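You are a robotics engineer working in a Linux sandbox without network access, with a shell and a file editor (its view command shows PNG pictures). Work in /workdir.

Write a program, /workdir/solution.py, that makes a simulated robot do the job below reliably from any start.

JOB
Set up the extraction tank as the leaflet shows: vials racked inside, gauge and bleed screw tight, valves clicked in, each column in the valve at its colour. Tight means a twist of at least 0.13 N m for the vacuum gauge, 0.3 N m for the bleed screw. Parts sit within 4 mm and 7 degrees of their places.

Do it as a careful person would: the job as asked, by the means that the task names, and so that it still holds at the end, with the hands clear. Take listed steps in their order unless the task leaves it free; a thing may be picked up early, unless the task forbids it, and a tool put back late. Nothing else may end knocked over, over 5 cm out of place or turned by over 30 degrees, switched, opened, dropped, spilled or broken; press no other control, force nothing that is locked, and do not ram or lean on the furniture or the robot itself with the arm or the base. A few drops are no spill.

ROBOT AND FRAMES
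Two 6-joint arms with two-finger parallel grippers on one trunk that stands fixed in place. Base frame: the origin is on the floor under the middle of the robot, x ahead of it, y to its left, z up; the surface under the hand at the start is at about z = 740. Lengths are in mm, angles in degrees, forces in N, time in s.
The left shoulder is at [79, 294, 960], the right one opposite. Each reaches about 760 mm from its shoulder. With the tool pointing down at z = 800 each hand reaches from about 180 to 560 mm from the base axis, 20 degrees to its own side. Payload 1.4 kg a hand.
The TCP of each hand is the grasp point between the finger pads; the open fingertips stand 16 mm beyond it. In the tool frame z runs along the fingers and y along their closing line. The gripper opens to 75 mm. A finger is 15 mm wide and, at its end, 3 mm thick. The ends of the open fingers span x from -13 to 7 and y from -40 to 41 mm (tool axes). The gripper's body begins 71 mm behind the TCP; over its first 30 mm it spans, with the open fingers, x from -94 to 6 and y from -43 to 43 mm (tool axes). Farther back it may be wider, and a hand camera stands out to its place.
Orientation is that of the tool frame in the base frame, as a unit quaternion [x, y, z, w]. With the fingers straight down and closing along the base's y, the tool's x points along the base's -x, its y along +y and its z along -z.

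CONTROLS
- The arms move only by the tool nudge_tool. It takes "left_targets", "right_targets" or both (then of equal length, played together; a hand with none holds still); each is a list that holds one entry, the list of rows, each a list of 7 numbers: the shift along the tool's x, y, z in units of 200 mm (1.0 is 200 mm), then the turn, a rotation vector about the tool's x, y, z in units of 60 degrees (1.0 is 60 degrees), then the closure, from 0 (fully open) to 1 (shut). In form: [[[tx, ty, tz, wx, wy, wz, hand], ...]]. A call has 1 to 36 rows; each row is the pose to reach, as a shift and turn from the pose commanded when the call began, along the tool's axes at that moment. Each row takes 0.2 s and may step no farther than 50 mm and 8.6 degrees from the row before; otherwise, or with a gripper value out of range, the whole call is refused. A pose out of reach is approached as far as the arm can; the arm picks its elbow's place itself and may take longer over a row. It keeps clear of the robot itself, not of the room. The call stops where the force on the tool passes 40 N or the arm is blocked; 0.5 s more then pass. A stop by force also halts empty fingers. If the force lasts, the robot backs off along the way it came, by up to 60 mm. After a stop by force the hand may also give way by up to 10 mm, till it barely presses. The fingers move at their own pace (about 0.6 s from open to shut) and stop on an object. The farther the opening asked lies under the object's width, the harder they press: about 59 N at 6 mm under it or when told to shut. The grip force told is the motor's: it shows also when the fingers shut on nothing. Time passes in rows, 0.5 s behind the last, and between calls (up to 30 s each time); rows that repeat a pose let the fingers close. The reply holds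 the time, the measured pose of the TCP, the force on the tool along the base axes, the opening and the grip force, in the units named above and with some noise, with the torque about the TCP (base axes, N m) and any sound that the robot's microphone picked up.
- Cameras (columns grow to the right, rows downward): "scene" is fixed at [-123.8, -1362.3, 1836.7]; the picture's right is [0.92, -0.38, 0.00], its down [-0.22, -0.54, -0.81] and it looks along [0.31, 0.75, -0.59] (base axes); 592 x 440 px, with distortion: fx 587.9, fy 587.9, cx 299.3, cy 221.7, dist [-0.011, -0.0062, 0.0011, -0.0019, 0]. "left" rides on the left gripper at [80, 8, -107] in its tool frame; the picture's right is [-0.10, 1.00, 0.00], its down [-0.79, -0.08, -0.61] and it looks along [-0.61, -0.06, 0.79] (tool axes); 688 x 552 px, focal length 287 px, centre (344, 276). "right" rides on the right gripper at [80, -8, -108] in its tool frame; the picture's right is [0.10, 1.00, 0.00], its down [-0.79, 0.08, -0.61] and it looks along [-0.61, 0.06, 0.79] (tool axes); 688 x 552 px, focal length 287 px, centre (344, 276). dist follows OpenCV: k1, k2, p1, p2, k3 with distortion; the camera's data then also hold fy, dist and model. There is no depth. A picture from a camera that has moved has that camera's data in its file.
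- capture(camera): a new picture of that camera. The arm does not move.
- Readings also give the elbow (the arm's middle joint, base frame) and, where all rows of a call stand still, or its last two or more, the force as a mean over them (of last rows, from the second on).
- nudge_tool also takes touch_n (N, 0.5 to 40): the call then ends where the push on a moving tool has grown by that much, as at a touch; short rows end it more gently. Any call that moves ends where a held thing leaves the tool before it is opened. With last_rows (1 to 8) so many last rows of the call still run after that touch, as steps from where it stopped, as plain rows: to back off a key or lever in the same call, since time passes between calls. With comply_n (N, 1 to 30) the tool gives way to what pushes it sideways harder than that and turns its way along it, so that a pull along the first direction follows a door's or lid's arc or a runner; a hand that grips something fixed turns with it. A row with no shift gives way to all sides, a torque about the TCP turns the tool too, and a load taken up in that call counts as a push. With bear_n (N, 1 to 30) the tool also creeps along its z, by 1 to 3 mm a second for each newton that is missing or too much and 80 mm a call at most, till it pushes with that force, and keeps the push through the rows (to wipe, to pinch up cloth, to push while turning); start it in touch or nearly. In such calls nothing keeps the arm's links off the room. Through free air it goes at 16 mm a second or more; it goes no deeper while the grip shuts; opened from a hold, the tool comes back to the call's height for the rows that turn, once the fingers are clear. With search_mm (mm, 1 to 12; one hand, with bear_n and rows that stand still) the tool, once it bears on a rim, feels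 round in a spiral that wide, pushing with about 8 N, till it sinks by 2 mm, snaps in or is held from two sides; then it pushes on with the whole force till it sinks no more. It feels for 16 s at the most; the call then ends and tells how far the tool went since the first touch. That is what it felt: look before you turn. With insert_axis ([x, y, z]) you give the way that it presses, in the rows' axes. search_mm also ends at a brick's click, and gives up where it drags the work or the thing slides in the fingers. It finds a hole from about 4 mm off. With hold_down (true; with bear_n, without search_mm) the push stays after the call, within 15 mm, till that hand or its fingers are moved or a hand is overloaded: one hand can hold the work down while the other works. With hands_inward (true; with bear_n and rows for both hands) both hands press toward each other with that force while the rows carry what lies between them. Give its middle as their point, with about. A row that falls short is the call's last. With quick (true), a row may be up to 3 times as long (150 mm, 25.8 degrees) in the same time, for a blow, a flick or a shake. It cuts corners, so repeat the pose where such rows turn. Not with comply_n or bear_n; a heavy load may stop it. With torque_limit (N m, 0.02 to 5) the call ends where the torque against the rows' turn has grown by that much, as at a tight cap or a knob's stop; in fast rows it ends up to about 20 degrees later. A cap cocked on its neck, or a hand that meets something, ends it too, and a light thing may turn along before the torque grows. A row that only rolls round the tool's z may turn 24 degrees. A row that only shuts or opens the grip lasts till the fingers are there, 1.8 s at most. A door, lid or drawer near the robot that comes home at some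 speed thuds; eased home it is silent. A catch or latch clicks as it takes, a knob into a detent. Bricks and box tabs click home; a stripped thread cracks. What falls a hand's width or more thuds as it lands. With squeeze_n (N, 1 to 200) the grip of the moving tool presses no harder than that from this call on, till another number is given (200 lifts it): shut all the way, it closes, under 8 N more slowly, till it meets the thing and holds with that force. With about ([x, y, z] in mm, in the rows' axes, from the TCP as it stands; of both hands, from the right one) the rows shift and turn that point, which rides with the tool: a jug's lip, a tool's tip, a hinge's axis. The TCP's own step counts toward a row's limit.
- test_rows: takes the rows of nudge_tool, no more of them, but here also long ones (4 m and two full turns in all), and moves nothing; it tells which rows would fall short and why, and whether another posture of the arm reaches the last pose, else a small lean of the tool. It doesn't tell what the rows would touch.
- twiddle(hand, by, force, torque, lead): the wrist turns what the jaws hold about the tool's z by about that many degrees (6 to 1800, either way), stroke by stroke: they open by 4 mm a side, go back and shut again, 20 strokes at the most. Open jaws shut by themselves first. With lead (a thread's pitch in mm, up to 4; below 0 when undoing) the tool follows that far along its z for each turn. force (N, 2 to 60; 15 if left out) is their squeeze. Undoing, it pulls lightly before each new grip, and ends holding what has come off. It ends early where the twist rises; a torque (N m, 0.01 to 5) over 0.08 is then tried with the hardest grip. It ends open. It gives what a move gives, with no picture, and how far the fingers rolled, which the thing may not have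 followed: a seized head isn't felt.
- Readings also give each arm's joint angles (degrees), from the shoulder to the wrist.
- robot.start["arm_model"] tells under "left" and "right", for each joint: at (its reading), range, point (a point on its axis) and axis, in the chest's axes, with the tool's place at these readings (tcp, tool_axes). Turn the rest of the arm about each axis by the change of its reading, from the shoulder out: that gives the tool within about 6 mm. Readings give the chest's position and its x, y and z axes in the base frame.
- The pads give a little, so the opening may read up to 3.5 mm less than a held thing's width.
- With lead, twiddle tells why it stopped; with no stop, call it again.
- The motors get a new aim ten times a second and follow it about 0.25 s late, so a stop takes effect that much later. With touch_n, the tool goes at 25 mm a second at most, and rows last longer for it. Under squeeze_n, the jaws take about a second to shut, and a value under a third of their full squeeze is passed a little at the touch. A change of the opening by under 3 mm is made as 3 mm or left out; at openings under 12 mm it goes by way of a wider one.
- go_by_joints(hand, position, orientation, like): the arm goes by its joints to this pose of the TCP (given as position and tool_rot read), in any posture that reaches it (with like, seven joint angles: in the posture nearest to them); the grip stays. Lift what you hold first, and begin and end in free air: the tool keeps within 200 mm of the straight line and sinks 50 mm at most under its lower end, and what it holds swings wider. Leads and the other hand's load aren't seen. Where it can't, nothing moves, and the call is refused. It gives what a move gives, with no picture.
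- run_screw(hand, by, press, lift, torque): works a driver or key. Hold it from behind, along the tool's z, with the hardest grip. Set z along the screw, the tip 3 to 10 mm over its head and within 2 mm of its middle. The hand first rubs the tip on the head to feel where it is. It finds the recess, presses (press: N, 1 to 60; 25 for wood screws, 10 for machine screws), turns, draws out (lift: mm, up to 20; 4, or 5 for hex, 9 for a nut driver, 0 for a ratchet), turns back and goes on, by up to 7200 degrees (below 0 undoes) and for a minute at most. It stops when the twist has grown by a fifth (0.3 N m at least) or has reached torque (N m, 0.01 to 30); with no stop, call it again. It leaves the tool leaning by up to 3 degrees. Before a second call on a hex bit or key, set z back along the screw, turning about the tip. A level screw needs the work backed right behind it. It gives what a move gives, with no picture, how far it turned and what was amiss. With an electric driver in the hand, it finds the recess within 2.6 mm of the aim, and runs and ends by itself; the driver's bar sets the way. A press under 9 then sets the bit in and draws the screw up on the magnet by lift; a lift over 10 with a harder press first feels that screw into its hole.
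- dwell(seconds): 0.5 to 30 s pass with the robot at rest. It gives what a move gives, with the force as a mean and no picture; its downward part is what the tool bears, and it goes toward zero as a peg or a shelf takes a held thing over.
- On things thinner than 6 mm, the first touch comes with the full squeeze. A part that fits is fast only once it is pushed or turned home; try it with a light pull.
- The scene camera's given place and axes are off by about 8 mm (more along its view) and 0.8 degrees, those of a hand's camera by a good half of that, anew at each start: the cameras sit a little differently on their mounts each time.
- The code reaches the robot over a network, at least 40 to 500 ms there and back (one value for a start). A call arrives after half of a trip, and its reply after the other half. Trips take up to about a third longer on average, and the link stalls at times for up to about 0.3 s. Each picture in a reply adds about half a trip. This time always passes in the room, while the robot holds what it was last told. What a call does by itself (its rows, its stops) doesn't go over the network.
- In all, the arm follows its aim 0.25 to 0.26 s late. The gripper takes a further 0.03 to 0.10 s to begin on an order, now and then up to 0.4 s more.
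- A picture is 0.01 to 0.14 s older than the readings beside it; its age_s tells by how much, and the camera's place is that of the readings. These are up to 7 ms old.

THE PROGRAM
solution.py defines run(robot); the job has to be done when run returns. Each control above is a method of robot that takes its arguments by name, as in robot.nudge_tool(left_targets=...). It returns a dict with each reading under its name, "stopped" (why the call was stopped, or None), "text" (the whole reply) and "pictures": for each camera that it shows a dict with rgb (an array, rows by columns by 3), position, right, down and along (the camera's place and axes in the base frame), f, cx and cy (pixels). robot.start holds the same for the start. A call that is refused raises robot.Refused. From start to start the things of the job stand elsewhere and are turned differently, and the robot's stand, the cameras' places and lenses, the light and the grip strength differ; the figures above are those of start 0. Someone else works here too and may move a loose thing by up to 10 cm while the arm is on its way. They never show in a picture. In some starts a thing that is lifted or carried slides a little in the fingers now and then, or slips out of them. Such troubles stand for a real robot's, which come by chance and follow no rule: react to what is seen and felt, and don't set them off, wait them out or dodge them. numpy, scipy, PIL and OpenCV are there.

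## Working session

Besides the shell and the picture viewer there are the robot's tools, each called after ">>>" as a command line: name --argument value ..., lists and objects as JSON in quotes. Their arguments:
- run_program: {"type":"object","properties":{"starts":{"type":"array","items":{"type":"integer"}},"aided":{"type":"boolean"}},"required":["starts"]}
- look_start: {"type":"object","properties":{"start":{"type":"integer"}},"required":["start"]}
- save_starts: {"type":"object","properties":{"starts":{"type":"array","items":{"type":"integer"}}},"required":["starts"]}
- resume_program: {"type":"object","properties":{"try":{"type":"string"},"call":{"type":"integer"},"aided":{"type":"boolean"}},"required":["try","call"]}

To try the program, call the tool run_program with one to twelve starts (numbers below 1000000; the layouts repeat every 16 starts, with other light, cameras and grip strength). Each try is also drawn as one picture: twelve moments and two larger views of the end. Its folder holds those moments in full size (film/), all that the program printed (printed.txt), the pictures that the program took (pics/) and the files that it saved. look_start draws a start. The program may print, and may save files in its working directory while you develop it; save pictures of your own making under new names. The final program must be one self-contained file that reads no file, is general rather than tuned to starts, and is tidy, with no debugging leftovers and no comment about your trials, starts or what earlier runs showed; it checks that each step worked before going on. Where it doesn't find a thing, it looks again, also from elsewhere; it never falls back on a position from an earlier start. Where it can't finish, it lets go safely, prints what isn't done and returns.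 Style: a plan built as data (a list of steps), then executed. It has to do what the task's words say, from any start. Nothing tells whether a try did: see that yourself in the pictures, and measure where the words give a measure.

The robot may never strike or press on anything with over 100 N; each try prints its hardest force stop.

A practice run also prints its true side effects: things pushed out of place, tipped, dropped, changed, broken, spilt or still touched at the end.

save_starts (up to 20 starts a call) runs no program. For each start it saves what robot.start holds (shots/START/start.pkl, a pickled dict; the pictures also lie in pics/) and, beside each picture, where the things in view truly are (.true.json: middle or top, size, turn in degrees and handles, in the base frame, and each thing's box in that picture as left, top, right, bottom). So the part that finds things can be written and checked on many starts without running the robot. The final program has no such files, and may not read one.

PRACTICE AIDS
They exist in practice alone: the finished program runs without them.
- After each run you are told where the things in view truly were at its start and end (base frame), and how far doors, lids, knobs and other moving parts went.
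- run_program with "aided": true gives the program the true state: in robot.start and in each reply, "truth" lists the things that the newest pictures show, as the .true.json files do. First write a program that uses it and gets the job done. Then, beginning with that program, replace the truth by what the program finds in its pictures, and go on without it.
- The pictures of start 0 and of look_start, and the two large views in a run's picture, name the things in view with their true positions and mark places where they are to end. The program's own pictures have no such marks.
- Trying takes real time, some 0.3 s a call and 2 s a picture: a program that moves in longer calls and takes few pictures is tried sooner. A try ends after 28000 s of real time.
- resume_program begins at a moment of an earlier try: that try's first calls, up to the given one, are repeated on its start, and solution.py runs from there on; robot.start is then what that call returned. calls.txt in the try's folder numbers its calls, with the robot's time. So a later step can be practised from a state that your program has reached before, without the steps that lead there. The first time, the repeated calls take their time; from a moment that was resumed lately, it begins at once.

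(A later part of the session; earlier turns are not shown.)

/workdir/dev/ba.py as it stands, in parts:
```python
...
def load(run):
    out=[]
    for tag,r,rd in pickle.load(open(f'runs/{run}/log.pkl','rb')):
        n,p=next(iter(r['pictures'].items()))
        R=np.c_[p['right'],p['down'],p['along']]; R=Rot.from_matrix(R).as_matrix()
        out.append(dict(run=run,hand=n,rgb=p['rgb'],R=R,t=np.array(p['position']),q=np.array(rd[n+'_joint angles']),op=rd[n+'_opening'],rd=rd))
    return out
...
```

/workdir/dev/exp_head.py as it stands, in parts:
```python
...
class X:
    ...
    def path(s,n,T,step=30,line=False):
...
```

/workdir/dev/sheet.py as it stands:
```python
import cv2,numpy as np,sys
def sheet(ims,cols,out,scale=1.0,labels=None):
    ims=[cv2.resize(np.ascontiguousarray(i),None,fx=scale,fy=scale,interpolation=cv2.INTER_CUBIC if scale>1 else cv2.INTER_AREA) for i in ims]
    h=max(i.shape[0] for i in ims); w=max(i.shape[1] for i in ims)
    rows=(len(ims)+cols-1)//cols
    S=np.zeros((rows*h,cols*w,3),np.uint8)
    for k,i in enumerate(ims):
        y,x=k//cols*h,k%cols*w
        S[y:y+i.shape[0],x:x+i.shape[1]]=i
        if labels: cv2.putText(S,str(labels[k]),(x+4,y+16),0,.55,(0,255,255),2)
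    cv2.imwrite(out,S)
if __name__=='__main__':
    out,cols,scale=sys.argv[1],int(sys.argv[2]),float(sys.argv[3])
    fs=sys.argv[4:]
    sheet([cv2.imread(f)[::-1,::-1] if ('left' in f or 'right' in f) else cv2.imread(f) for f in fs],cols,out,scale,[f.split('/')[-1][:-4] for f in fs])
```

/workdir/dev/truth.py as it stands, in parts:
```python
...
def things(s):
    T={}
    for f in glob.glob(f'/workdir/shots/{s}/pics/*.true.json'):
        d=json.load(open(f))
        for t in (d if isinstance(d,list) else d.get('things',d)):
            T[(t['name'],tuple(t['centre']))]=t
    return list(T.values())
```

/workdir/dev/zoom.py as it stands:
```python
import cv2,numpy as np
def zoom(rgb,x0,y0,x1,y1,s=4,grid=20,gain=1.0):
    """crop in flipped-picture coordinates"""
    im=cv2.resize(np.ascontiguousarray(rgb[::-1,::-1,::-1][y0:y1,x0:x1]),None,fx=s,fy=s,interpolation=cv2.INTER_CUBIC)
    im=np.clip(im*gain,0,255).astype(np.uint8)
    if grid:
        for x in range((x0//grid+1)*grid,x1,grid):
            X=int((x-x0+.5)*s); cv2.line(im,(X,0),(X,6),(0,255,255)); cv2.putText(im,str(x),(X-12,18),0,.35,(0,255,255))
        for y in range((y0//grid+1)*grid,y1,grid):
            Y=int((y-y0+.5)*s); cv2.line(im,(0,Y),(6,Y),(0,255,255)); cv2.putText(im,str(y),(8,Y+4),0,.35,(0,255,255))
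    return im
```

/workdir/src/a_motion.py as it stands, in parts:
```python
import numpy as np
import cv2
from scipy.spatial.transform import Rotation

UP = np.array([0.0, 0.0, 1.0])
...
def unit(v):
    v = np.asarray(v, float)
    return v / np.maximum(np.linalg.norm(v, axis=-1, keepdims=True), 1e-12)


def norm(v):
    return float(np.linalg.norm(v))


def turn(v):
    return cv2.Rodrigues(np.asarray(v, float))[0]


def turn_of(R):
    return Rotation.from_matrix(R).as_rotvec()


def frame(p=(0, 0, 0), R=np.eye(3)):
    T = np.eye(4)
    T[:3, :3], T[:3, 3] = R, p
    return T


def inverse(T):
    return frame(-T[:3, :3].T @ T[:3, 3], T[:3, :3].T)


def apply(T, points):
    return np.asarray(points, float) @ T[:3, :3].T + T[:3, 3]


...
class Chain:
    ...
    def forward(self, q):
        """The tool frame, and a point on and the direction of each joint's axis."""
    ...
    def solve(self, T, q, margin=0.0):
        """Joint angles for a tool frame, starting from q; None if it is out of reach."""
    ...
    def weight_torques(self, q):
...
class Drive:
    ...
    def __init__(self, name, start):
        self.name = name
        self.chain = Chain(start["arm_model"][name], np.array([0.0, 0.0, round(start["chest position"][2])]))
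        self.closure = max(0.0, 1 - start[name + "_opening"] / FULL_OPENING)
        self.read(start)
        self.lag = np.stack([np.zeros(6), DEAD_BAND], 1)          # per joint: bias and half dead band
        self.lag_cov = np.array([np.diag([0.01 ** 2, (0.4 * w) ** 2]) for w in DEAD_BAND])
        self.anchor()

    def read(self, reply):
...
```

View /workdir/v/a.png

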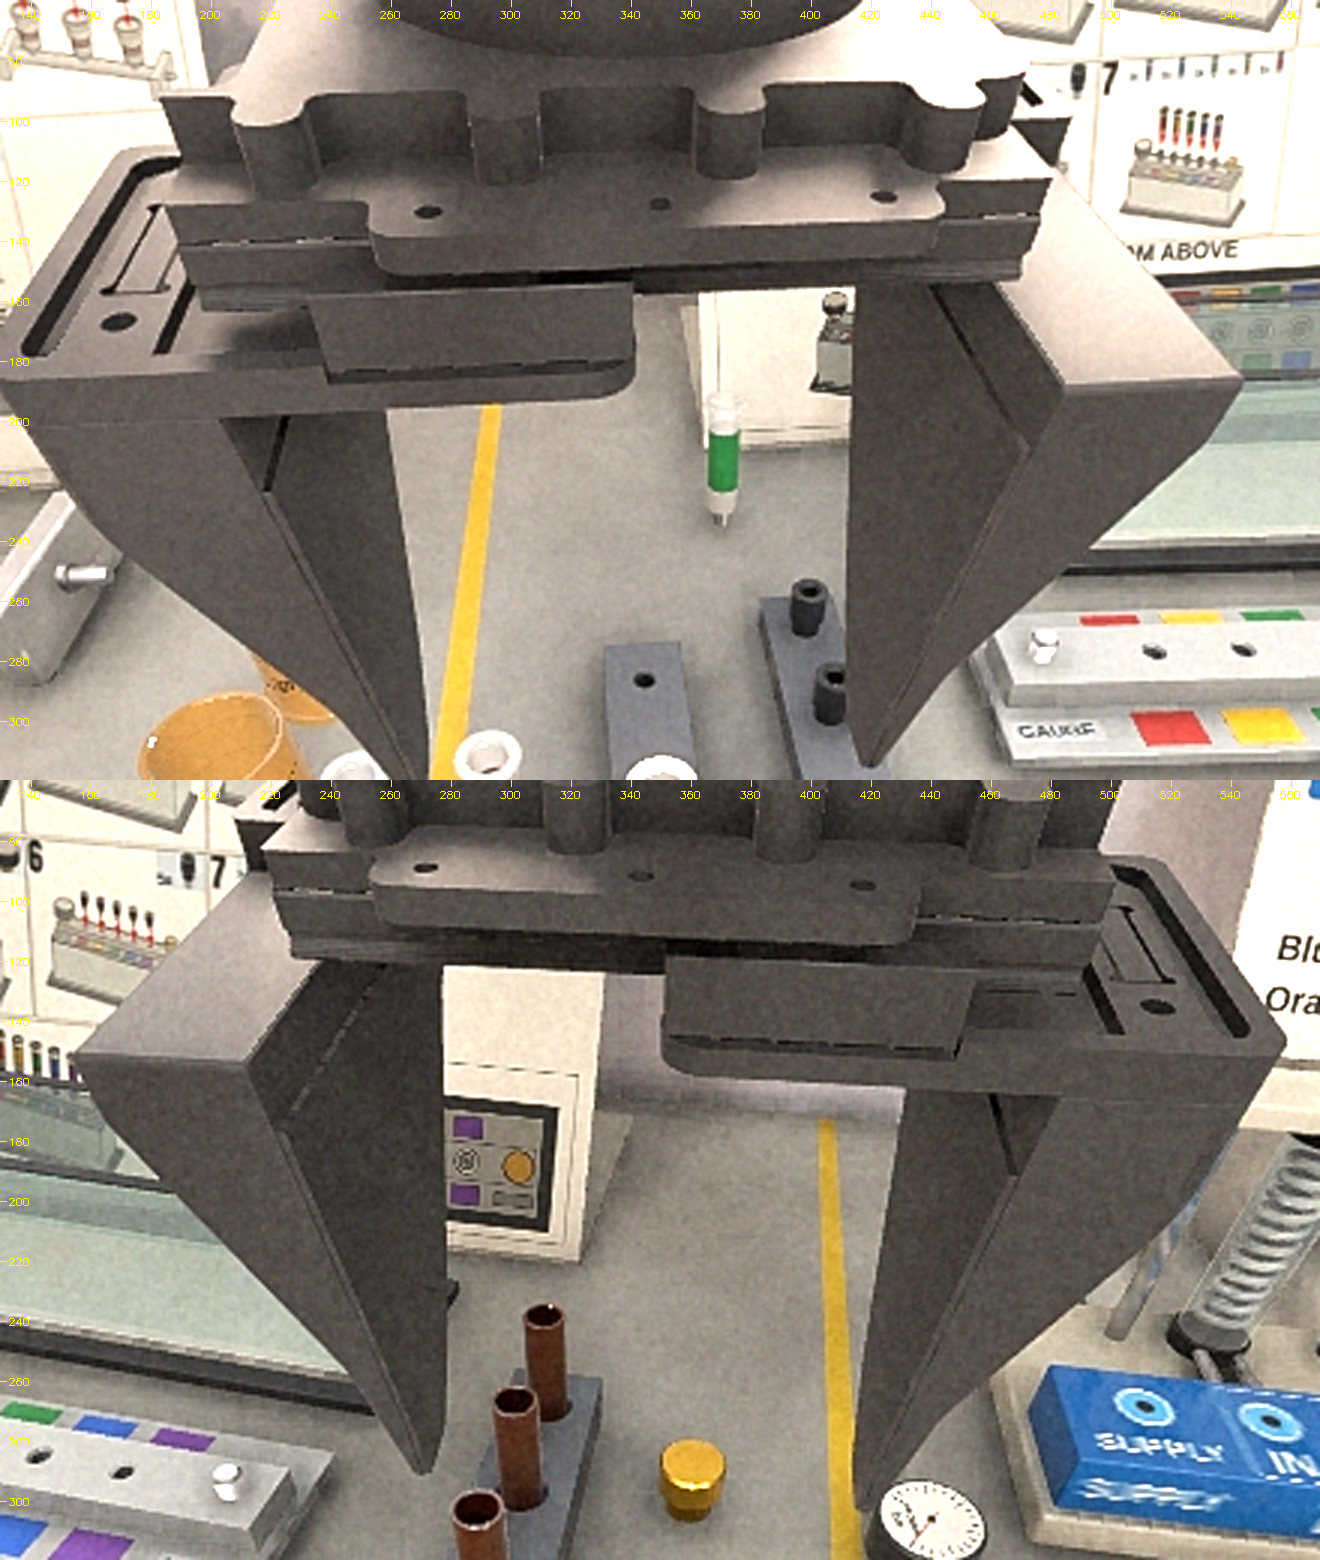

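```bash
cd /workdir && python3 -c "
import pickle,sys,numpy as np
sys.path.insert(0,'dev')
from sheet import sheet
from zoom import zoom
P=pickle.load(open('runs/006_start2/pics.pkl','rb'))['pics']
Q=pickle.load(open('runs/006_start8/pics.pkl','rb'))['pics']
sheet([p['pic']['rgb'][::-1,::-1,::-1] for p in (P[0],P[1],P[6],P[7],P[9],Q[9])],3,'v/a.png',0.95)
"
```

```text
(no output)
```

View /workdir/v/a.png

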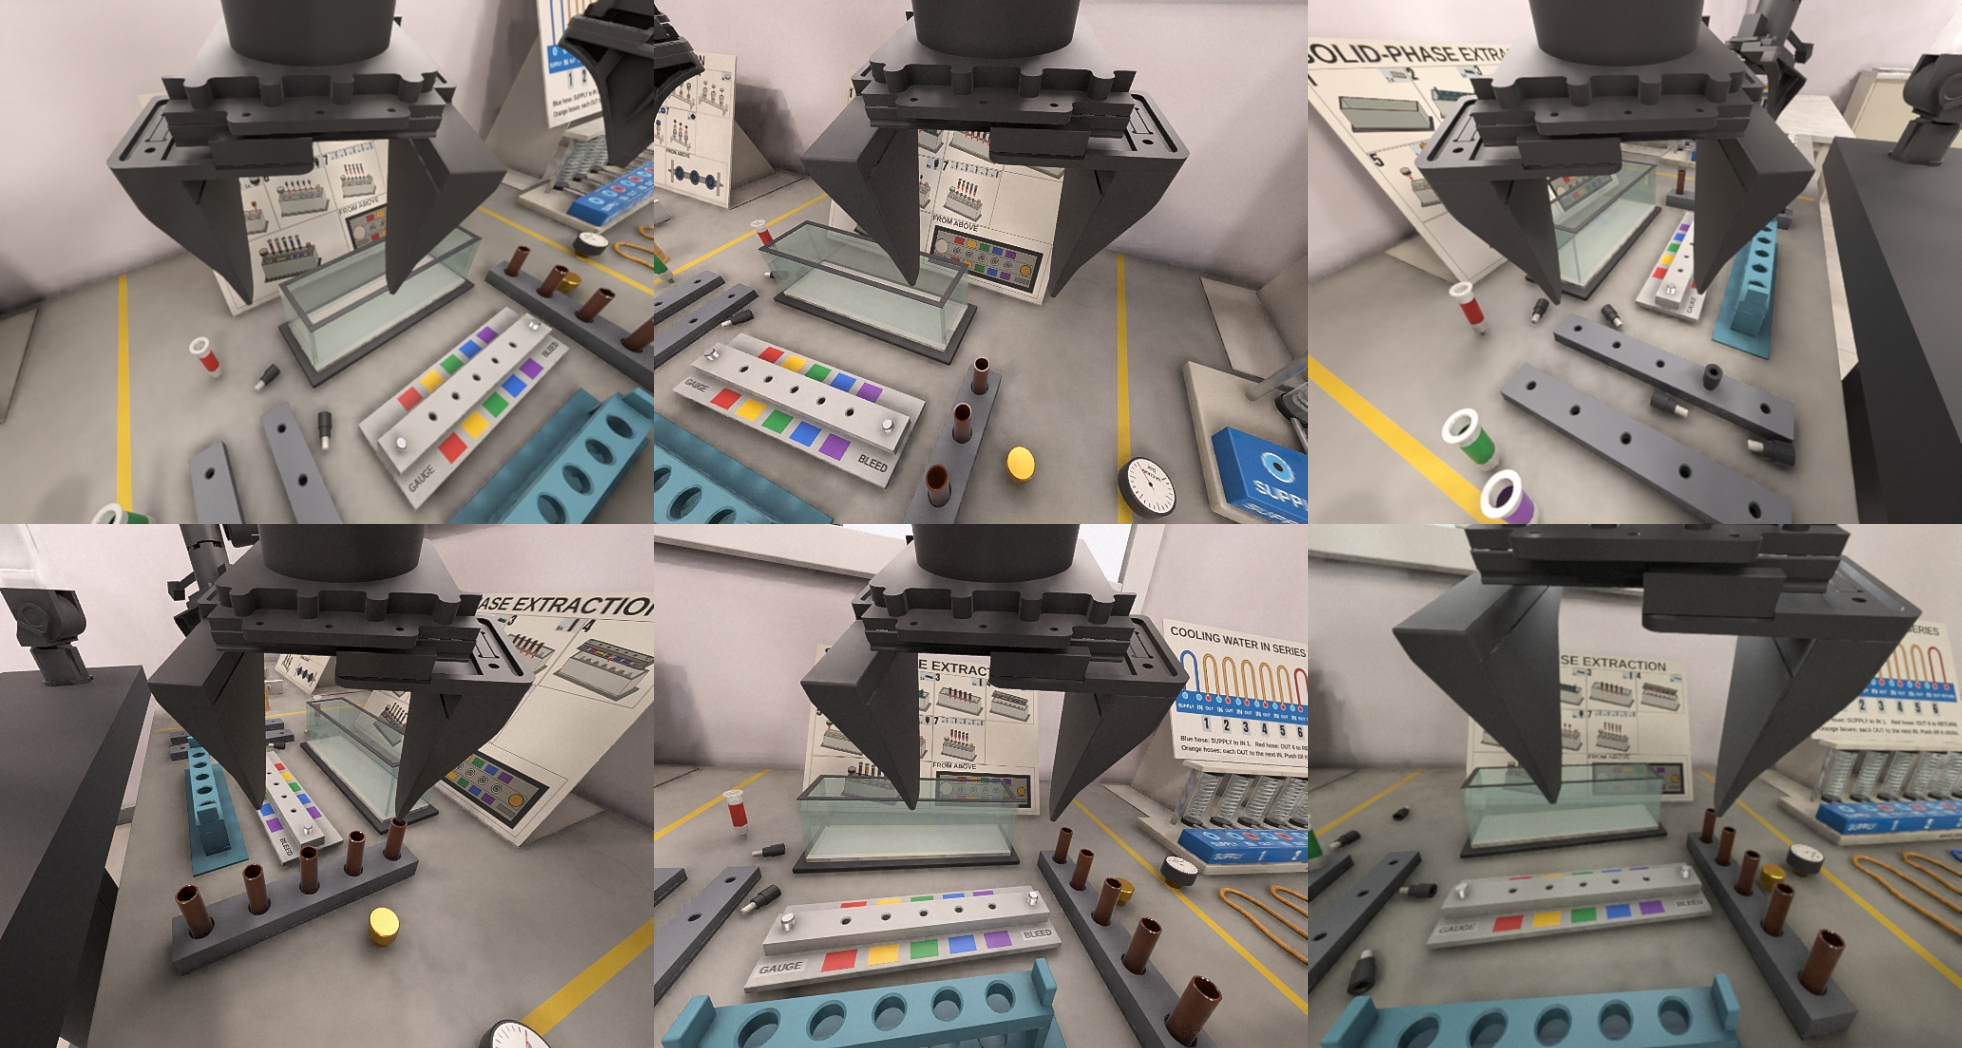

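```bash
cd /workdir && cat > src/b_shapes.py <<'E'

# ---------------------------------------------------------------- shapes

# Colours of upward faces, as multiples of the bench's colour.
TONES = {
    "bench": (1.0, 1.0, 1.0), "black": (0.36, 0.37, 0.39), "hole": (0.2, 0.2, 0.2), "white": (1.35, 1.35, 1.35),
    "grey": (1.18, 1.19, 1.22), "floor": (1.15, 1.2, 1.15), "teal": (0.45, 0.76, 0.85), "deep teal": (0.25, 0.45, 0.5),
    "brown": (0.66, 0.38, 0.3), "brass": (1.25, 0.92, 0.2), "red": (1.25, 0.42, 0.42), "yellow": (1.4, 1.15, 0.35),
    "green": (0.45, 0.92, 0.5), "blue": (0.42, 0.68, 1.3), "purple": (0.85, 0.48, 1.1), "glass": None,
}
COLOURS = ["red", "yellow", "green", "blue", "purple"]
PITCH = 34.0                                      # between ports, and between the rack's holes
SLOTS = [PITCH * (k - 2) for k in range(5)]
STUD = 112.0
FACES = [(0, 1, 2), (4, 5, 6), (0, 1, 4), (2, 3, 6), (0, 2, 4), (1, 3, 5)]
SEAMS = [(a, a | bit) for a in range(8) for bit in (1, 2, 4) if not a & bit]


def brick(x, y, z, tone):
    """A box; a single number stands for a half width."""
    x, y = [(-v, v) if np.isscalar(v) else v for v in (x, y)]
    return np.array([[a, b, c] for a in x for b in y for c in z], float), tone


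def rod(radius, z, tone, x=0.0):
    return np.array([x, 0.0, radius, *z]), tone


def walls(x, y, thickness, z, tone):
    return [brick(x, sorted((s * y, s * (y - thickness))), z, tone) for s in (-1, 1)] + \
           [brick(sorted((s * x, s * (x - thickness))), y - thickness, z, tone) for s in (-1, 1)]


def spaced(a, b, step):
    count = max(1, int(round(norm(b - a) / step)))
    return a + (b - a) * ((np.arange(count) + 0.5) / count)[:, None]


class Shape:
    """A rigid thing made of six-sided bricks and of rods along its z."""

    def __init__(self, *solids):
        bricks = [(data, tone) for data, tone in solids if data.ndim == 2]
        rods = [(data, tone) for data, tone in solids if data.ndim == 1]
        self.corners = np.array([data for data, _ in bricks]).reshape(-1, 8, 3)
        self.rods = np.array([data for data, _ in rods]).reshape(-1, 5)
        self.opaque = np.array([TONES[tone] is not None for _, tone in bricks], bool)
        self.tones = np.array([TONES[tone] for _, tone in bricks + rods if TONES[tone]])
        a, b, c = (self.corners[:, list(k)] for k in zip(*FACES))
        normals = unit(np.cross(b - a, c - a))
        normals *= np.sign(((a - self.corners.mean(1, keepdims=True)) * normals).sum(2, keepdims=True))
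        self.normals, self.offsets = normals, (normals * a).sum(2)
        ends = [self.rods[:, [0, 1, k]] + self.rods[:, [2]] * [x, y, 0]
                for k in (3, 4) for x, y in ((1, 0), (-1, 0), (0, 1), (0, -1))]
        self.extremes = np.vstack([self.corners.reshape(-1, 3)] + ends)
        self.centre = (self.extremes.min(0) + self.extremes.max(0)) / 2
        self.radius = np.linalg.norm(self.extremes - self.centre, axis=1).max()

    def cast(self, eye, rays):
        """For each unit ray from the eye: how far it goes, and the tone and the normal of what it hits."""
        reach, normals = [], []
        if self.opaque.any():
            faces = self.normals[self.opaque]
            slope = (rays @ faces.reshape(-1, 3).T).reshape(len(rays), -1, 6)
            t = (self.offsets[self.opaque] - faces @ eye) / np.where(np.abs(slope) < 1e-9, 1e-9, slope)
            entering = np.where(slope < 0, t, -np.inf)
            near = entering.max(2)
            reach.append(np.where((near > 0) & (near < np.where(slope >= 0, t, np.inf).min(2)), near, np.inf))
            normals.append(faces[np.arange(len(faces)), entering.argmax(2)])
        if len(self.rods):
            start, flat = eye[:2] - self.rods[:, :2], rays[:, :2]
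            a, b = (flat ** 2).sum(1, keepdims=True) + 1e-12, flat @ start.T
            square = b ** 2 - a * ((start ** 2).sum(1) - self.rods[:, 2] ** 2)
            root = np.sqrt(np.maximum(square, 0))
            caps = (self.rods[:, 3:] - eye[2]) / np.where(np.abs(rays[:, 2]) < 1e-9, 1e-9, rays[:, 2])[:, None, None]
            side = (-b - root) / a
            near, far = np.maximum(side, caps.min(2)), np.minimum((-b + root) / a, caps.max(2))
            reach.append(np.where((square > 0) & (near > 0) & (near < far), near, np.inf))
            radial = np.dstack([(start + side[..., None] * flat[:, None]) / self.rods[:, 2:3], np.zeros_like(side)])
            normals.append(np.where((side < near)[..., None], -np.sign(rays[:, 2])[:, None, None] * UP, radial))
        reach = np.hstack(reach)
        rows, first = np.arange(len(rays)), reach.argmin(1)
        return reach[rows, first], self.tones[first], np.concatenate(normals, 1)[rows, first]

    def edges(self, eye, step):
        """Points and directions of the edges and outlines that may show from the eye."""
        points, directions = [], []
        for corners, normals, offsets in zip(*(a[self.opaque] for a in (self.corners, self.normals, self.offsets))):
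            facing = np.abs(corners @ normals.T - offsets)[:, normals @ eye > offsets] < 1e-3
            flat = abs(corners[1, 2] - corners[0, 2]) < 0.2
            for a, b in SEAMS:
                if (facing[a] & facing[b]).any() and (a & b & 1 or not flat):
                    points.append(spaced(corners[a], corners[b], step))
                    directions.append(np.tile(unit(corners[b] - corners[a]), (len(points[-1]), 1)))
        for x, y, radius, low, high in self.rods:
            angles = np.linspace(0, 2 * np.pi, max(8, int(2 * np.pi * radius / step)), endpoint=False)
            ring = np.c_[np.cos(angles), np.sin(angles), 0 * angles]
            for z in ([high] if high - low < 0.2 else [low, high]):
                points.append([x, y, z] + radius * ring)
                directions.append(np.cross(UP, ring))
            away = eye[:2] - [x, y]
            if high - low > 1 and norm(away) > radius:
                for sign in (-1, 1):
                    angle = np.arctan2(away[1], away[0]) + sign * np.arccos(radius / norm(away))
                    foot = np.array([x + radius * np.cos(angle), y + radius * np.sin(angle), low])
                    points.append(spaced(foot, foot + (high - low) * UP, step))
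                    directions.append(np.tile(UP, (len(points[-1]), 1)))
        return np.vstack(points), np.vstack(directions)

    @cached_property
    def cloud(self):
        """Points on the surface, a few millimetres apart."""
        points = []
        for corners in self.corners:
            for a, b, c in FACES:
                u, v = corners[b] - corners[a], corners[c] - corners[a]
                s, t = np.meshgrid(*(np.linspace(0, 1, int(norm(w) / 6) + 2) for w in (u, v)))
                points.append(corners[a] + s.reshape(-1, 1) * u + t.reshape(-1, 1) * v)
        for x, y, radius, low, high in self.rods:
            s, t = np.meshgrid(np.linspace(0, 2 * np.pi, int(1.6 * radius) + 4, endpoint=False),
                               np.linspace(low, high, int((high - low) / 5) + 2))
            points.append(np.c_[x + radius * np.cos(s.ravel()), y + radius * np.sin(s.ravel()), t.ravel()])
        points = np.vstack(points)
        return points[np.unique(np.round(points / 1.5), axis=0, return_index=True)[1]]

    def distance(self, points):
        """How far each point is from the shape at least; below zero inside."""
        found = [np.full(len(points), np.inf)]
        if len(self.corners):
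            beyond = (points @ self.normals.reshape(-1, 3).T).reshape(len(points), -1, 6) - self.offsets
            found.append(beyond.max(2).min(1))
        for x, y, radius, low, high in self.rods:
            found.append(np.maximum(np.hypot(points[:, 0] - x, points[:, 1] - y) - radius,
                                    np.maximum(low - points[:, 2], points[:, 2] - high)))
        return np.min(found, 0)


def decal(z):
    return z, z + 0.1


SHAPES = {
    "tank": Shape(brick(142, 50, (0, 8), "black"), brick(124, 33, (8, 11), "floor"),
                  *walls(130, 39, 6, (8, 93), "glass"), *walls(130, 39, 6.5, (93, 96), "black")),
    "rack": Shape(brick(121, 30, (0, 3), "teal"), brick(100, 13, (3, 8.8), "teal"), brick(100, 13, (37, 51), "teal"),
                  *[brick(sorted((94 * s, 100 * s)), 13, (8.8, 37), "teal") for s in (-1, 1)],
                  *[brick(sorted((94 * s, 100 * s)), 10, (51, 70), "teal") for s in (-1, 1)],
                  *[rod(9.5, decal(51), "deep teal", x) for x in SLOTS]),
    "lid": Shape(brick(122, 31, (0, 8.7), "black"), brick(130, 39, (8.7, 14), "grey"),
                 brick(127, 14.75, (14, 27), "grey"),
                 *[brick((x - 12, x + 12), y, decal(14), colour)
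                   for x, colour in zip(SLOTS, COLOURS) for y in ((-35, -19), (19, 35))],
                 *[rod(3.8, decal(27), "hole", x) for x in SLOTS],
                 *[rod(5, (27, 37), "grey", x) for x in (-STUD, STUD)]),
    "vial": Shape(rod(8, (0, 66), "brown"), rod(6.8, decal(66), "hole")),
    "gauge": Shape(rod(9, (0, 13), "brass"), rod(20, (13, 33), "black"), rod(18, decal(33), "white")),
    "screw": Shape(rod(9, (0, 13), "brass"), rod(13, (13, 26), "brass")),
    "valve": Shape(rod(3, (0, 10), "white"), rod(5.5, (10, 18), "black"), rod(7, (18, 32), "black"),
                   rod(3.4, decal(32), "hole")),
    **{colour: Shape(rod(3, (0, 10), "white"), rod(7.5, (10, 23), "white"), rod(7.5, (23, 54), colour),
                     rod(7.5, (54, 68), "white"), rod(9.5, (68, 70), "white")) for colour in COLOURS},
}

# Cuts through a finger along the tool's z: z, front x, back x, thickness.
FINGER = np.array([[16, 5, -8, 2.0], [-5, 6, -25, 5], [-45, 6.5, -70, 15], [-71, 6.5, -94, 21]], float)


@lru_cache(maxsize=None)
def gripper(opening, side):
    """The hand in its tool frame; side is 1 for the left hand and -1 for the right."""
    fingers = [(np.array([[cut[1 + a], sign * (opening / 2 + b * cut[3]), cut[0]]
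                          for a in (0, 1) for b in (0, 1) for cut in pair]), "black")
               for sign in (-1, 1) for pair in zip(FINGER, FINGER[1:])]
    return Shape(*fingers, brick((-94, 7), max(43, opening / 2 + 22), (-101, -71), "black"),
                 rod(33, (-215, -101), "black", -44))
E
cat > src/c_sight.py <<'E'

# ---------------------------------------------------------------- what is believed

class Thing:
    """A part, or a camera: its frame within its parent, which is a hand, another thing or nothing."""

    def __init__(self, kind, slot):
        self.kind, self.slot = kind, slot
        self.shape = SHAPES.get(kind)
        self.local, self.parent = None, None

    def pose(self):
        return self.local if self.parent is None else self.parent.pose() @ self.local

    def twists(self):
        """How the frame moves (at the base's origin) with each uncertain number."""
        J, R = np.zeros((6, UNKNOWNS)), np.eye(3)
        if self.parent is not None:
            J, R = self.parent.twists(), self.parent.pose()[:3, :3]
        J[:, self.slot] = carried(-self.pose()[:3, 3]) @ np.kron(np.eye(2), R)
        return J

    def correct(self, step):
        self.local = twisted(self.local, step, self.local[:3, 3])


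class Hand:
    """The true tool frame of an arm: its readings, with the joints' offsets, sag and play."""

    def __init__(self, drive, slot):
        self.drive, self.name, self.chain, self.slot = drive, drive.name, drive.chain, slot
        self.side = 1 if self.name == "left" else -1
        self.errors = np.zeros(14)
        self.q, self.opening = drive.q, drive.opening
        self.parent = self.camera = self.held = None
        self.cache = (None, None)

    @property
    def shape(self):
        return gripper(round(self.opening), self.side)

    def effects(self, q):
        torques = self.chain.weight_torques(q)
        return np.c_[np.eye(6), np.eye(6), torques * [0, 1, 1, 0, 0, 0], torques * [0, 0, 0, 1, 1, 1]]

    def state(self):
        key = self.q.tobytes() + self.errors.tobytes()
        if key != self.cache[0]:
            effects = self.effects(self.q)
            true = self.q + effects @ self.errors
            self.cache = key, (true, effects, *self.chain.forward(true))
        return self.cache[1]

    def joints(self):
        return self.state()[0]

    def pose(self):
        return self.state()[2]

    def reading_for(self, true):
        return true - self.effects(true - self.errors[:6]) @ self.errors

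    def twists(self):
        _, effects, _, points, axes = self.state()
        J = np.zeros((6, UNKNOWNS))
        J[:, self.slot] = np.vstack([np.cross(points, axes).T, axes.T]) @ effects
        return J

    def correct(self, step):
        self.errors = self.errors + step


UNKNOWNS = 2 * 14 + 6 * 24
PLAY = np.radians([0.05, 0.05, 0.08, 0.12, 0.12, 0.12])


def carried(offset):
    """Takes a twist to a point that lies at an offset from its own."""
    M = np.eye(6)
    M[:3, 3:] = np.cross(offset, np.eye(3))
    return M


def twisted(T, twist, centre):
    R = turn(twist[3:])
    return frame(centre + twist[:3] + R @ (T[:3, 3] - centre), R @ T[:3, :3])


def spread(mm, degrees):
    """Covariance of a twist from its standard deviations along and about each axis."""
    return np.diag(np.r_[np.broadcast_to(mm, 3), np.radians(np.broadcast_to(degrees, 3))] ** 2)


class Belief:
    """A Kalman filter over the arms' errors, the cameras' mounts and the poses of all parts."""

    def __init__(self, body, pictures):
        self.cov = np.zeros((UNKNOWNS, UNKNOWNS))
        self.hands = {name: Hand(drive, slice(14 * k, 14 * k + 14)) for k, (name, drive) in enumerate(body.drives.items())}
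        self.things = []
        for name, hand in self.hands.items():
            picture = pictures[name]
            axes = Rotation.from_matrix(np.c_[picture["right"], picture["down"], picture["along"]]).as_matrix()
            hand.camera = self.add("camera")
            hand.camera.local, hand.camera.parent = inverse(hand.drive.told) @ frame(picture["position"], axes), hand
        self.forget_arms()

    def add(self, kind):
        first = 28 + 6 * len(self.things)
        self.things.append(Thing(kind, slice(first, first + 6)))
        return self.things[-1]

    def known(self):
        return [thing for thing in self.things if thing.shape and thing.local is not None]

    def reset(self, block, cov):
        self.cov[block.slot, :] = self.cov[:, block.slot] = 0
        self.cov[block.slot, block.slot] = cov

    def forget_arms(self):
        for hand in self.hands.values():
            self.reset(hand, np.diag(np.r_[np.radians([2.2] * 6), PLAY, np.radians([0.08, 0.7])] ** 2))
            self.reset(hand.camera, spread([6, 5, 7], 0.6))

    def put(self, thing, T, cov, parent=None, pivot=None):
        """Sets a pose anew; cov is about the pivot and along the parent's axes."""
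        outer = np.eye(4) if parent is None else inverse(parent.pose())
        thing.local, thing.parent = outer @ T, parent
        M = np.eye(6) if pivot is None else carried(thing.local[:3, 3] - apply(outer, pivot))
        self.reset(thing, M @ cov @ M.T)

    def loosen(self, thing, cov):
        self.cov[thing.slot, thing.slot] += cov

    def advance(self, readings):
        """Takes new joint readings and openings; the play fades with the way gone."""
        for name, (q, opening) in readings.items():
            hand = self.hands[name]
            kept = np.exp(-np.abs(q - hand.q).max() / 0.5)
            play = slice(hand.slot.start + 6, hand.slot.start + 12)
            self.cov[play, :] *= kept
            self.cov[:, play] *= kept
            self.cov[play, play] += np.diag(PLAY ** 2 * (1 - kept ** 2))
            hand.errors = hand.errors * np.r_[np.ones(6), np.full(6, kept), 1, 1]
            hand.q, hand.opening = q, opening

    def link(self, thing, seer):
        """How a thing's middle moves against another frame with each uncertain number."""
        return carried(apply(thing.pose(), thing.shape.centre)) @ (thing.twists() - seer.twists())

    def doubt(self, thing, seer):
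        H = self.link(thing, seer)
        return H @ self.cov @ H.T

    def misfit(self, fit):
        """The twist from where a fit saw its thing to where it is believed to be."""
        now, seen = fit.thing.pose(), fit.camera.pose() @ fit.relative
        centre = fit.thing.shape.centre
        return np.r_[apply(now, centre) - apply(seen, centre), turn_of(now[:3, :3] @ seen[:3, :3].T)]

    def surprise(self, fit):
        """Squared Mahalanobis distance between a fit and the belief."""
        weight, pull = fit.information()
        pull = pull - weight @ self.misfit(fit)
        return float(pull @ np.linalg.pinv(weight + weight @ self.doubt(fit.thing, fit.camera) @ weight, 1e-13) @ pull)

    def update(self, fit):
        total = np.zeros(UNKNOWNS)
        for _ in range(4):
            weight, pull = fit.information()
            H = self.link(fit.thing, fit.camera)
            gain = self.cov @ H.T @ np.linalg.inv(np.eye(6) + weight @ H @ self.cov @ H.T)
            step = gain @ (pull - weight @ (self.misfit(fit) - H @ total)) - total
            total += step
            for block in [*self.hands.values(), *self.things]:
                if block.parent is not None or block.shape is not None and step[block.slot].any():
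                    block.correct(step[block.slot])
            if norm((H @ step) * [1, 1, 1, 200, 200, 200]) < 1:
                break
        self.cov -= gain @ weight @ H @ self.cov
        self.cov = (self.cov + self.cov.T) / 2


# ---------------------------------------------------------------- pictures

class View:
    """One picture of a hand camera, in multiples of the bench's colour."""

    def __init__(self, hand, picture, readings, grey=None):
        self.hand, self.readings = hand, readings
        self.focal, self.middle = picture["f"], np.array([picture["cx"], picture["cy"]]) - 0.5
        rgb = cv2.GaussianBlur(np.asarray(picture["rgb"], np.float32), (0, 0), 0.7)
        self.grey = bench_colour(rgb) if grey is None else grey
        self.image = rgb / self.grey.astype(np.float32)
        self.size = np.array(rgb.shape[1::-1])

    def project(self, camera, points):
        local = (points - camera[:3, 3]) @ camera[:3, :3]
        pixels = self.middle + self.focal * local[..., :2] / np.maximum(local[..., 2:], 1.0)
        return pixels, local

    def rays(self, camera, pixels):
        return unit(np.c_[(pixels - self.middle) / self.focal, np.ones(len(pixels))]) @ camera[:3, :3].T

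    def inside(self, pixels, border=4):
        return ((pixels >= border) & (pixels <= self.size - 1 - border)).all(-1)


def sample(image, pixels):
    return cv2.remap(image, pixels.astype(np.float32), None, cv2.INTER_LINEAR, borderMode=cv2.BORDER_REPLICATE)


def bench_colour(rgb):
    """The commonest colour on the side of the picture that the gripper leaves free."""
    pixels = rgb[:len(rgb) * 2 // 5:3, ::3].reshape(-1, 3)
    grey = np.percentile(pixels, 60, axis=0)
    for width in (0.3, 0.15, 0.1):
        near = np.abs(pixels / grey - 1).max(1) < width
        grey = np.median(pixels[near], axis=0) if near.any() else grey
    return grey


def cast(scene, eye, rays):
    """Distance, colour and place in the scene (a list of shapes with frames) of what each ray hits."""
    reach, colour, owner = np.full(len(rays), np.inf), np.ones((len(rays), 3)), np.full(len(rays), -1)
    for k, (shape, T) in enumerate(scene):
        to = apply(T, shape.centre) - eye
        near = np.flatnonzero(to @ to - np.maximum(rays @ to, 0) ** 2 < shape.radius ** 2)
        if len(near):
            t, tone, normal = shape.cast(apply(inverse(T), eye), rays[near] @ T[:3, :3])
            first = t < reach[near]
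            near = near[first]
            reach[near], owner[near] = t[first], k
            colour[near] = tone[first] * (0.7 + 0.3 * normal[first] @ T[2, :3])[:, None]
    return reach, colour, owner


class Fit:
    """Fits the edges of a thing to a picture, starting from a pose with a given doubt."""

    def __init__(self, view, thing, T, doubt, others):
        self.view, self.thing, self.others = view, thing, others
        self.camera = view.hand.camera
        self.eye = self.camera.pose()
        self.T, self.moved = T, np.zeros(6)
        self.support = self.amount = 0.0
        self.doubt = doubt + spread(0.3, 0.1)
        if self.outline() and (not self.search() or self.outline()):
            self.refine()
        self.relative = inverse(self.eye) @ self.T

    def outline(self):
        """Chooses the edge points that show, each with the step of colour expected across it."""
        view, shape, eye = self.view, self.thing.shape, self.eye[:3, 3]
        scale = norm(apply(self.T, shape.centre) - eye) / view.focal
        points, directions = shape.edges(apply(inverse(self.T), eye), scale * (2.2 if shape.radius < 60 else 5))
        points, directions = apply(self.T, points), directions @ self.T[:3, :3].T
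        pixels, local = view.project(self.eye, points)
        along = view.project(self.eye, points + directions)[0] - pixels
        keep = view.inside(pixels) & (local[:, 2] > 30) & (np.linalg.norm(along, axis=1) * scale > 0.25)
        points, pixels, across = points[keep], pixels[keep], unit(along[keep])[:, ::-1] * [1, -1]
        if len(points) < 8:
            return False
        offsets = np.array([0, -1.4, 1.4])[:, None, None]
        scene = [(shape, self.T)] + self.others
        reach, colour, owner = (a.reshape(3, len(points), -1) for a in
                                cast(scene, eye, view.rays(self.eye, (pixels + offsets * across).reshape(-1, 2))))
        depth = np.linalg.norm(points - eye, axis=1)
        wide = cast(self.others, eye, view.rays(self.eye, (pixels + 2.5 * offsets[1:] * across).reshape(-1, 2)))[0]
        contrast = colour[2] - colour[1]
        size = np.linalg.norm(contrast, axis=1)
        keep = (reach[0, :, 0] > depth - 0.8) & (wide.reshape(2, -1).min(0) > depth - 6) & (size > 0.15)
        keep &= (owner[1:, :, 0] == 0).any(0) & (points[:, 2] > self.floor())
        self.points, self.across = apply(inverse(self.T), points[keep]), across[keep]
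        self.contrast, self.size = unit(contrast[keep]), size[keep]
        return keep.sum() >= 8

    def floor(self):
        return -np.inf

    def profiles(self, offsets):
        """How sharply the colour steps as expected, at offsets across each edge; and the edges' leverage."""
        points = apply(self.T, self.points)
        pixels, local = self.view.project(self.eye, points)
        lever = np.c_[self.across, -(self.across * local[:, :2]).sum(1) / local[:, 2]] * self.view.focal / local[:, 2:]
        lever = lever @ self.eye[:3, :3].T
        lever = np.c_[lever, np.cross(points - apply(self.T, self.thing.shape.centre), lever)]
        if offsets is None:
            return lever
        places = pixels[:, None] + offsets[:, None] * self.across[:, None]
        half = 0.8 * self.across[:, None]
        steps = sample(self.view.image, places + half) - sample(self.view.image, places - half)
        along = np.einsum("ntc,nc->nt", steps, self.contrast)
        stray = np.sqrt(np.maximum((steps ** 2).sum(2) - along ** 2, 0))
        return np.maximum(along - 0.6 * stray, 0) * self.view.inside(places, 1), lever

    def shift(self, twist):
        self.T = twisted(self.T, twist, apply(self.T, self.thing.shape.centre))
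        self.moved += twist

    def search(self):
        """Tries many poses within the doubt; says whether the best lies well off the first."""
        root = np.linalg.cholesky(self.doubt + 1e-12 * np.eye(6))
        width = np.percentile(np.linalg.norm(self.profiles(None) @ root, axis=1), 90)
        if width < 0.7:
            return False
        span = min(3 * width + 2, 60)
        step = 0.5 if span < 12 else 1.0
        offsets = np.arange(-span, span, step)
        strength, lever = self.profiles(offsets)
        strength = (strength / (strength + 0.12 * self.size[:, None])).astype(np.float32)
        strength *= np.minimum(self.size, 0.7)[:, None] * 60 / np.minimum(self.size, 0.7).sum()
        some = slice(None, None, len(lever) // 300 + 1)
        strength, lever = strength[some] * some.step, lever[some] @ root
        random = np.random.default_rng(0)
        best, scatter = np.zeros((1, 6)), 1.2
        while True:
            blur = max(0.25 * scatter * width, 0.5)
            smooth = cv2.GaussianBlur(strength, (2 * int(3 * blur / step) + 1, 1), blur / step) * max(1.0, blur / 1.2)
            tries = np.vstack([best, best[random.integers(len(best), size=700)] + scatter * random.normal(size=(700, 6))])
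            at = np.clip((tries @ lever.T + span) / step + 0.5, 0, len(offsets) - 1).astype(int)
            score = smooth[np.arange(len(lever)), at].sum(1) - 0.25 * (tries ** 2).sum(1)
            best = tries[np.argsort(-score)[:12]]
            if scatter * width < 0.8:
                break
            scatter *= 0.6
        self.shift(root @ best[0])
        return np.abs(lever @ best[0]).max() > 2

    def refine(self):
        offsets = np.arange(-3, 3.01, 0.5)
        prior = np.linalg.inv(self.doubt)
        for window in (1.6, 1.2, 1.0, 0.8):
            strength, lever = self.profiles(offsets)
            rows = np.arange(len(strength))
            peak = np.clip((strength * np.exp(-0.5 * (offsets / (1.5 * window)) ** 2)).argmax(1), 2, len(offsets) - 3)
            for _ in range(2):
                peak = np.clip(peak + np.sign(strength[rows, peak + 1] - strength[rows, peak - 1]).astype(int)
                               * (np.maximum(strength[rows, peak + 1], strength[rows, peak - 1]) > strength[rows, peak]),
                               1, len(offsets) - 2)
            before, top, after = (strength[rows, peak + k] for k in (-1, 0, 1))
            error = offsets[peak] + 0.25 * (after - before) / np.maximum(2 * top - before - after, 1e-6)
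            sure = np.clip((top - 0.02) / (0.12 * self.size), 0, 1) * (top >= np.maximum(before, after))
            error = np.clip(error, -3, 3)
            weights = sure * np.minimum(self.size, 0.7) / 0.7 / (1 + (error / window) ** 2) ** 2 / 0.6 ** 2
            swell = np.sign(self.contrast.sum(1))
            share = (weights * swell) @ lever / np.sqrt(weights.sum() + 1 / 0.25 ** 2)
            self.weight = lever.T @ (weights[:, None] * lever) - np.outer(share, share)
            self.pull = lever.T @ (weights * error) - share * (weights * swell) @ error / np.sqrt(weights.sum() + 1 / 0.25 ** 2) \
                if False else lever.T @ (weights * error) - share * ((weights * swell) @ error) / np.sqrt(weights.sum() + 1 / 0.25 ** 2)
            step = np.linalg.solve(self.weight + prior, self.pull - prior @ self.moved)
            self.shift(step)
            self.pull -= self.weight @ step
        self.errors, self.sure = error - lever @ step, sure
        worth = np.minimum(self.size, 0.7) ** 2
        self.amount = worth.sum() / 0.7 ** 2
        self.support = float((worth * sure * (np.abs(self.errors) < 1.2)).sum() / worth.sum())

    def information(self):
        """The fit as a quadratic in the thing's twist, no sharper than the shapes are true."""
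        R = np.kron(np.eye(2), self.camera.pose()[:3, :3] @ self.eye[:3, :3].T)
        soften = np.linalg.inv(np.eye(6) + self.weight @ spread(0.2, 10 / self.thing.shape.radius))
        return R @ soften @ self.weight @ R.T, R @ soften @ self.pull
E
python3 - <<'E'
import re
p='/workdir/src/c_sight.py'; s=open(p).read()
a=s.index("            swell = np.sign"); b=s.index("            step = np.linalg.solve(self.weight + prior")
s=s[:a]+'''            # Blur lets bright parts swell into dark ones; that shared shift is left out of the fit.
            swell = np.sign(self.contrast.sum(1)) * weights / np.sqrt(weights.sum() + 1 / 0.25 ** 2)
            self.weight = lever.T @ (weights[:, None] * lever) - np.outer(swell @ lever, swell @ lever)
            self.pull = lever.T @ (weights * error) - (swell @ lever) * (swell @ error)
'''+s[b:]
open(p,'w').write(s)
p='/workdir/src/a_motion.py'; s=open(p).read()
s=s.replace("import numpy as np\nimport cv2\n","from functools import cached_property, lru_cache\n\nimport cv2\nimport numpy as np\n")
open(p,'w').write(s)
E
python3 - <<'E'
import pickle,numpy as np
for s in range(16):
    d=pickle.load(open(f'/workdir/shots/{s}/start.pkl','rb'))
    print(s,[(round(d['pictures'][n]['f'],1),d['pictures'][n]['cx'],d['pictures'][n]['cy'],d['pictures'][n].get('dist')) for n in('left','right')],np.round(d['left_position']),np.round(d['right_position']),end='\n' if s%2 else ' ')
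print(d['pictures']['left'].keys())
E
```

```text
0 [(287.0, 344.0, 276.0, None), (287.0, 344.0, 276.0, None)] [344. 203. 983.] [ 319. -106.  983.] 1 [(287.0, 344.0, 276.0, None), (287.0, 344.0, 276.0, None)] [ 263.   72. 1024.] [ 248. -481.  981.]
2 [(287.0, 344.0, 276.0, None), (287.0, 344.0, 276.0, None)] [262. 302. 982.] [273.   8. 984.] 3 [(287.0, 344.0, 276.0, None), (287.0, 344.0, 276.0, None)] [297. 260. 982.] [272. -26. 984.]
4 [(287.0, 344.0, 276.0, None), (287.0, 344.0, 276.0, None)] [264.  82. 983.] [ 295. -158.  982.] 5 [(287.0, 344.0, 276.0, None), (287.0, 344.0, 276.0, None)] [316. 108. 984.] [ 308. -141.  987.]
6 [(287.0, 344.0, 276.0, None), (287.0, 344.0, 276.0, None)] [332. 218. 984.] [ 284. -430.  981.] 7 [(287.0, 344.0, 276.0, None), (287.0, 344.0, 276.0, None)] [314. 240. 983.] [ 290. -423.  981.]
8 [(287.0, 344.0, 276.0, None), (287.0, 344.0, 276.0, None)] [ 278.  189. 1022.] [ 289. -416.  979.] 9 [(287.0, 344.0, 276.0, None), (287.0, 344.0, 276.0, None)] [328. 224. 984.] [268. -64. 984.]
10 [(287.0, 344.0, 276.0, None), (287.0, 344.0, 276.0, None)] [318. 238. 982.] [ 318. -102.  984.] 11 [(287.0, 344.0, 276.0, None), (287.0, 344.0, 276.0, None)] [ 292.  167. 1007.] [ 280. -440.  980.]
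12 [(287.0, 344.0, 276.0, None), (287.0, 344.0, 276.0, None)] [306. 141. 983.] [ 308. -133. 1016.] 13 [(287.0, 344.0, 276.0, None), (287.0, 344.0, 276.0, None)] [ 254.   96. 1016.] [ 246. -110. 1027.]
14 [(287.0, 344.0, 276.0, None), (287.0, 344.0, 276.0, None)] [ 255.   96. 1027.] [ 300. -145.  984.] 15 [(287.0, 344.0, 276.0, None), (287.0, 344.0, 276.0, None)] [288. 168. 982.] [ 284. -427.  980.]
dict_keys(['position', 'right', 'down', 'along', 'f', 'cx', 'cy', 'age_s', 'rgb'])
```

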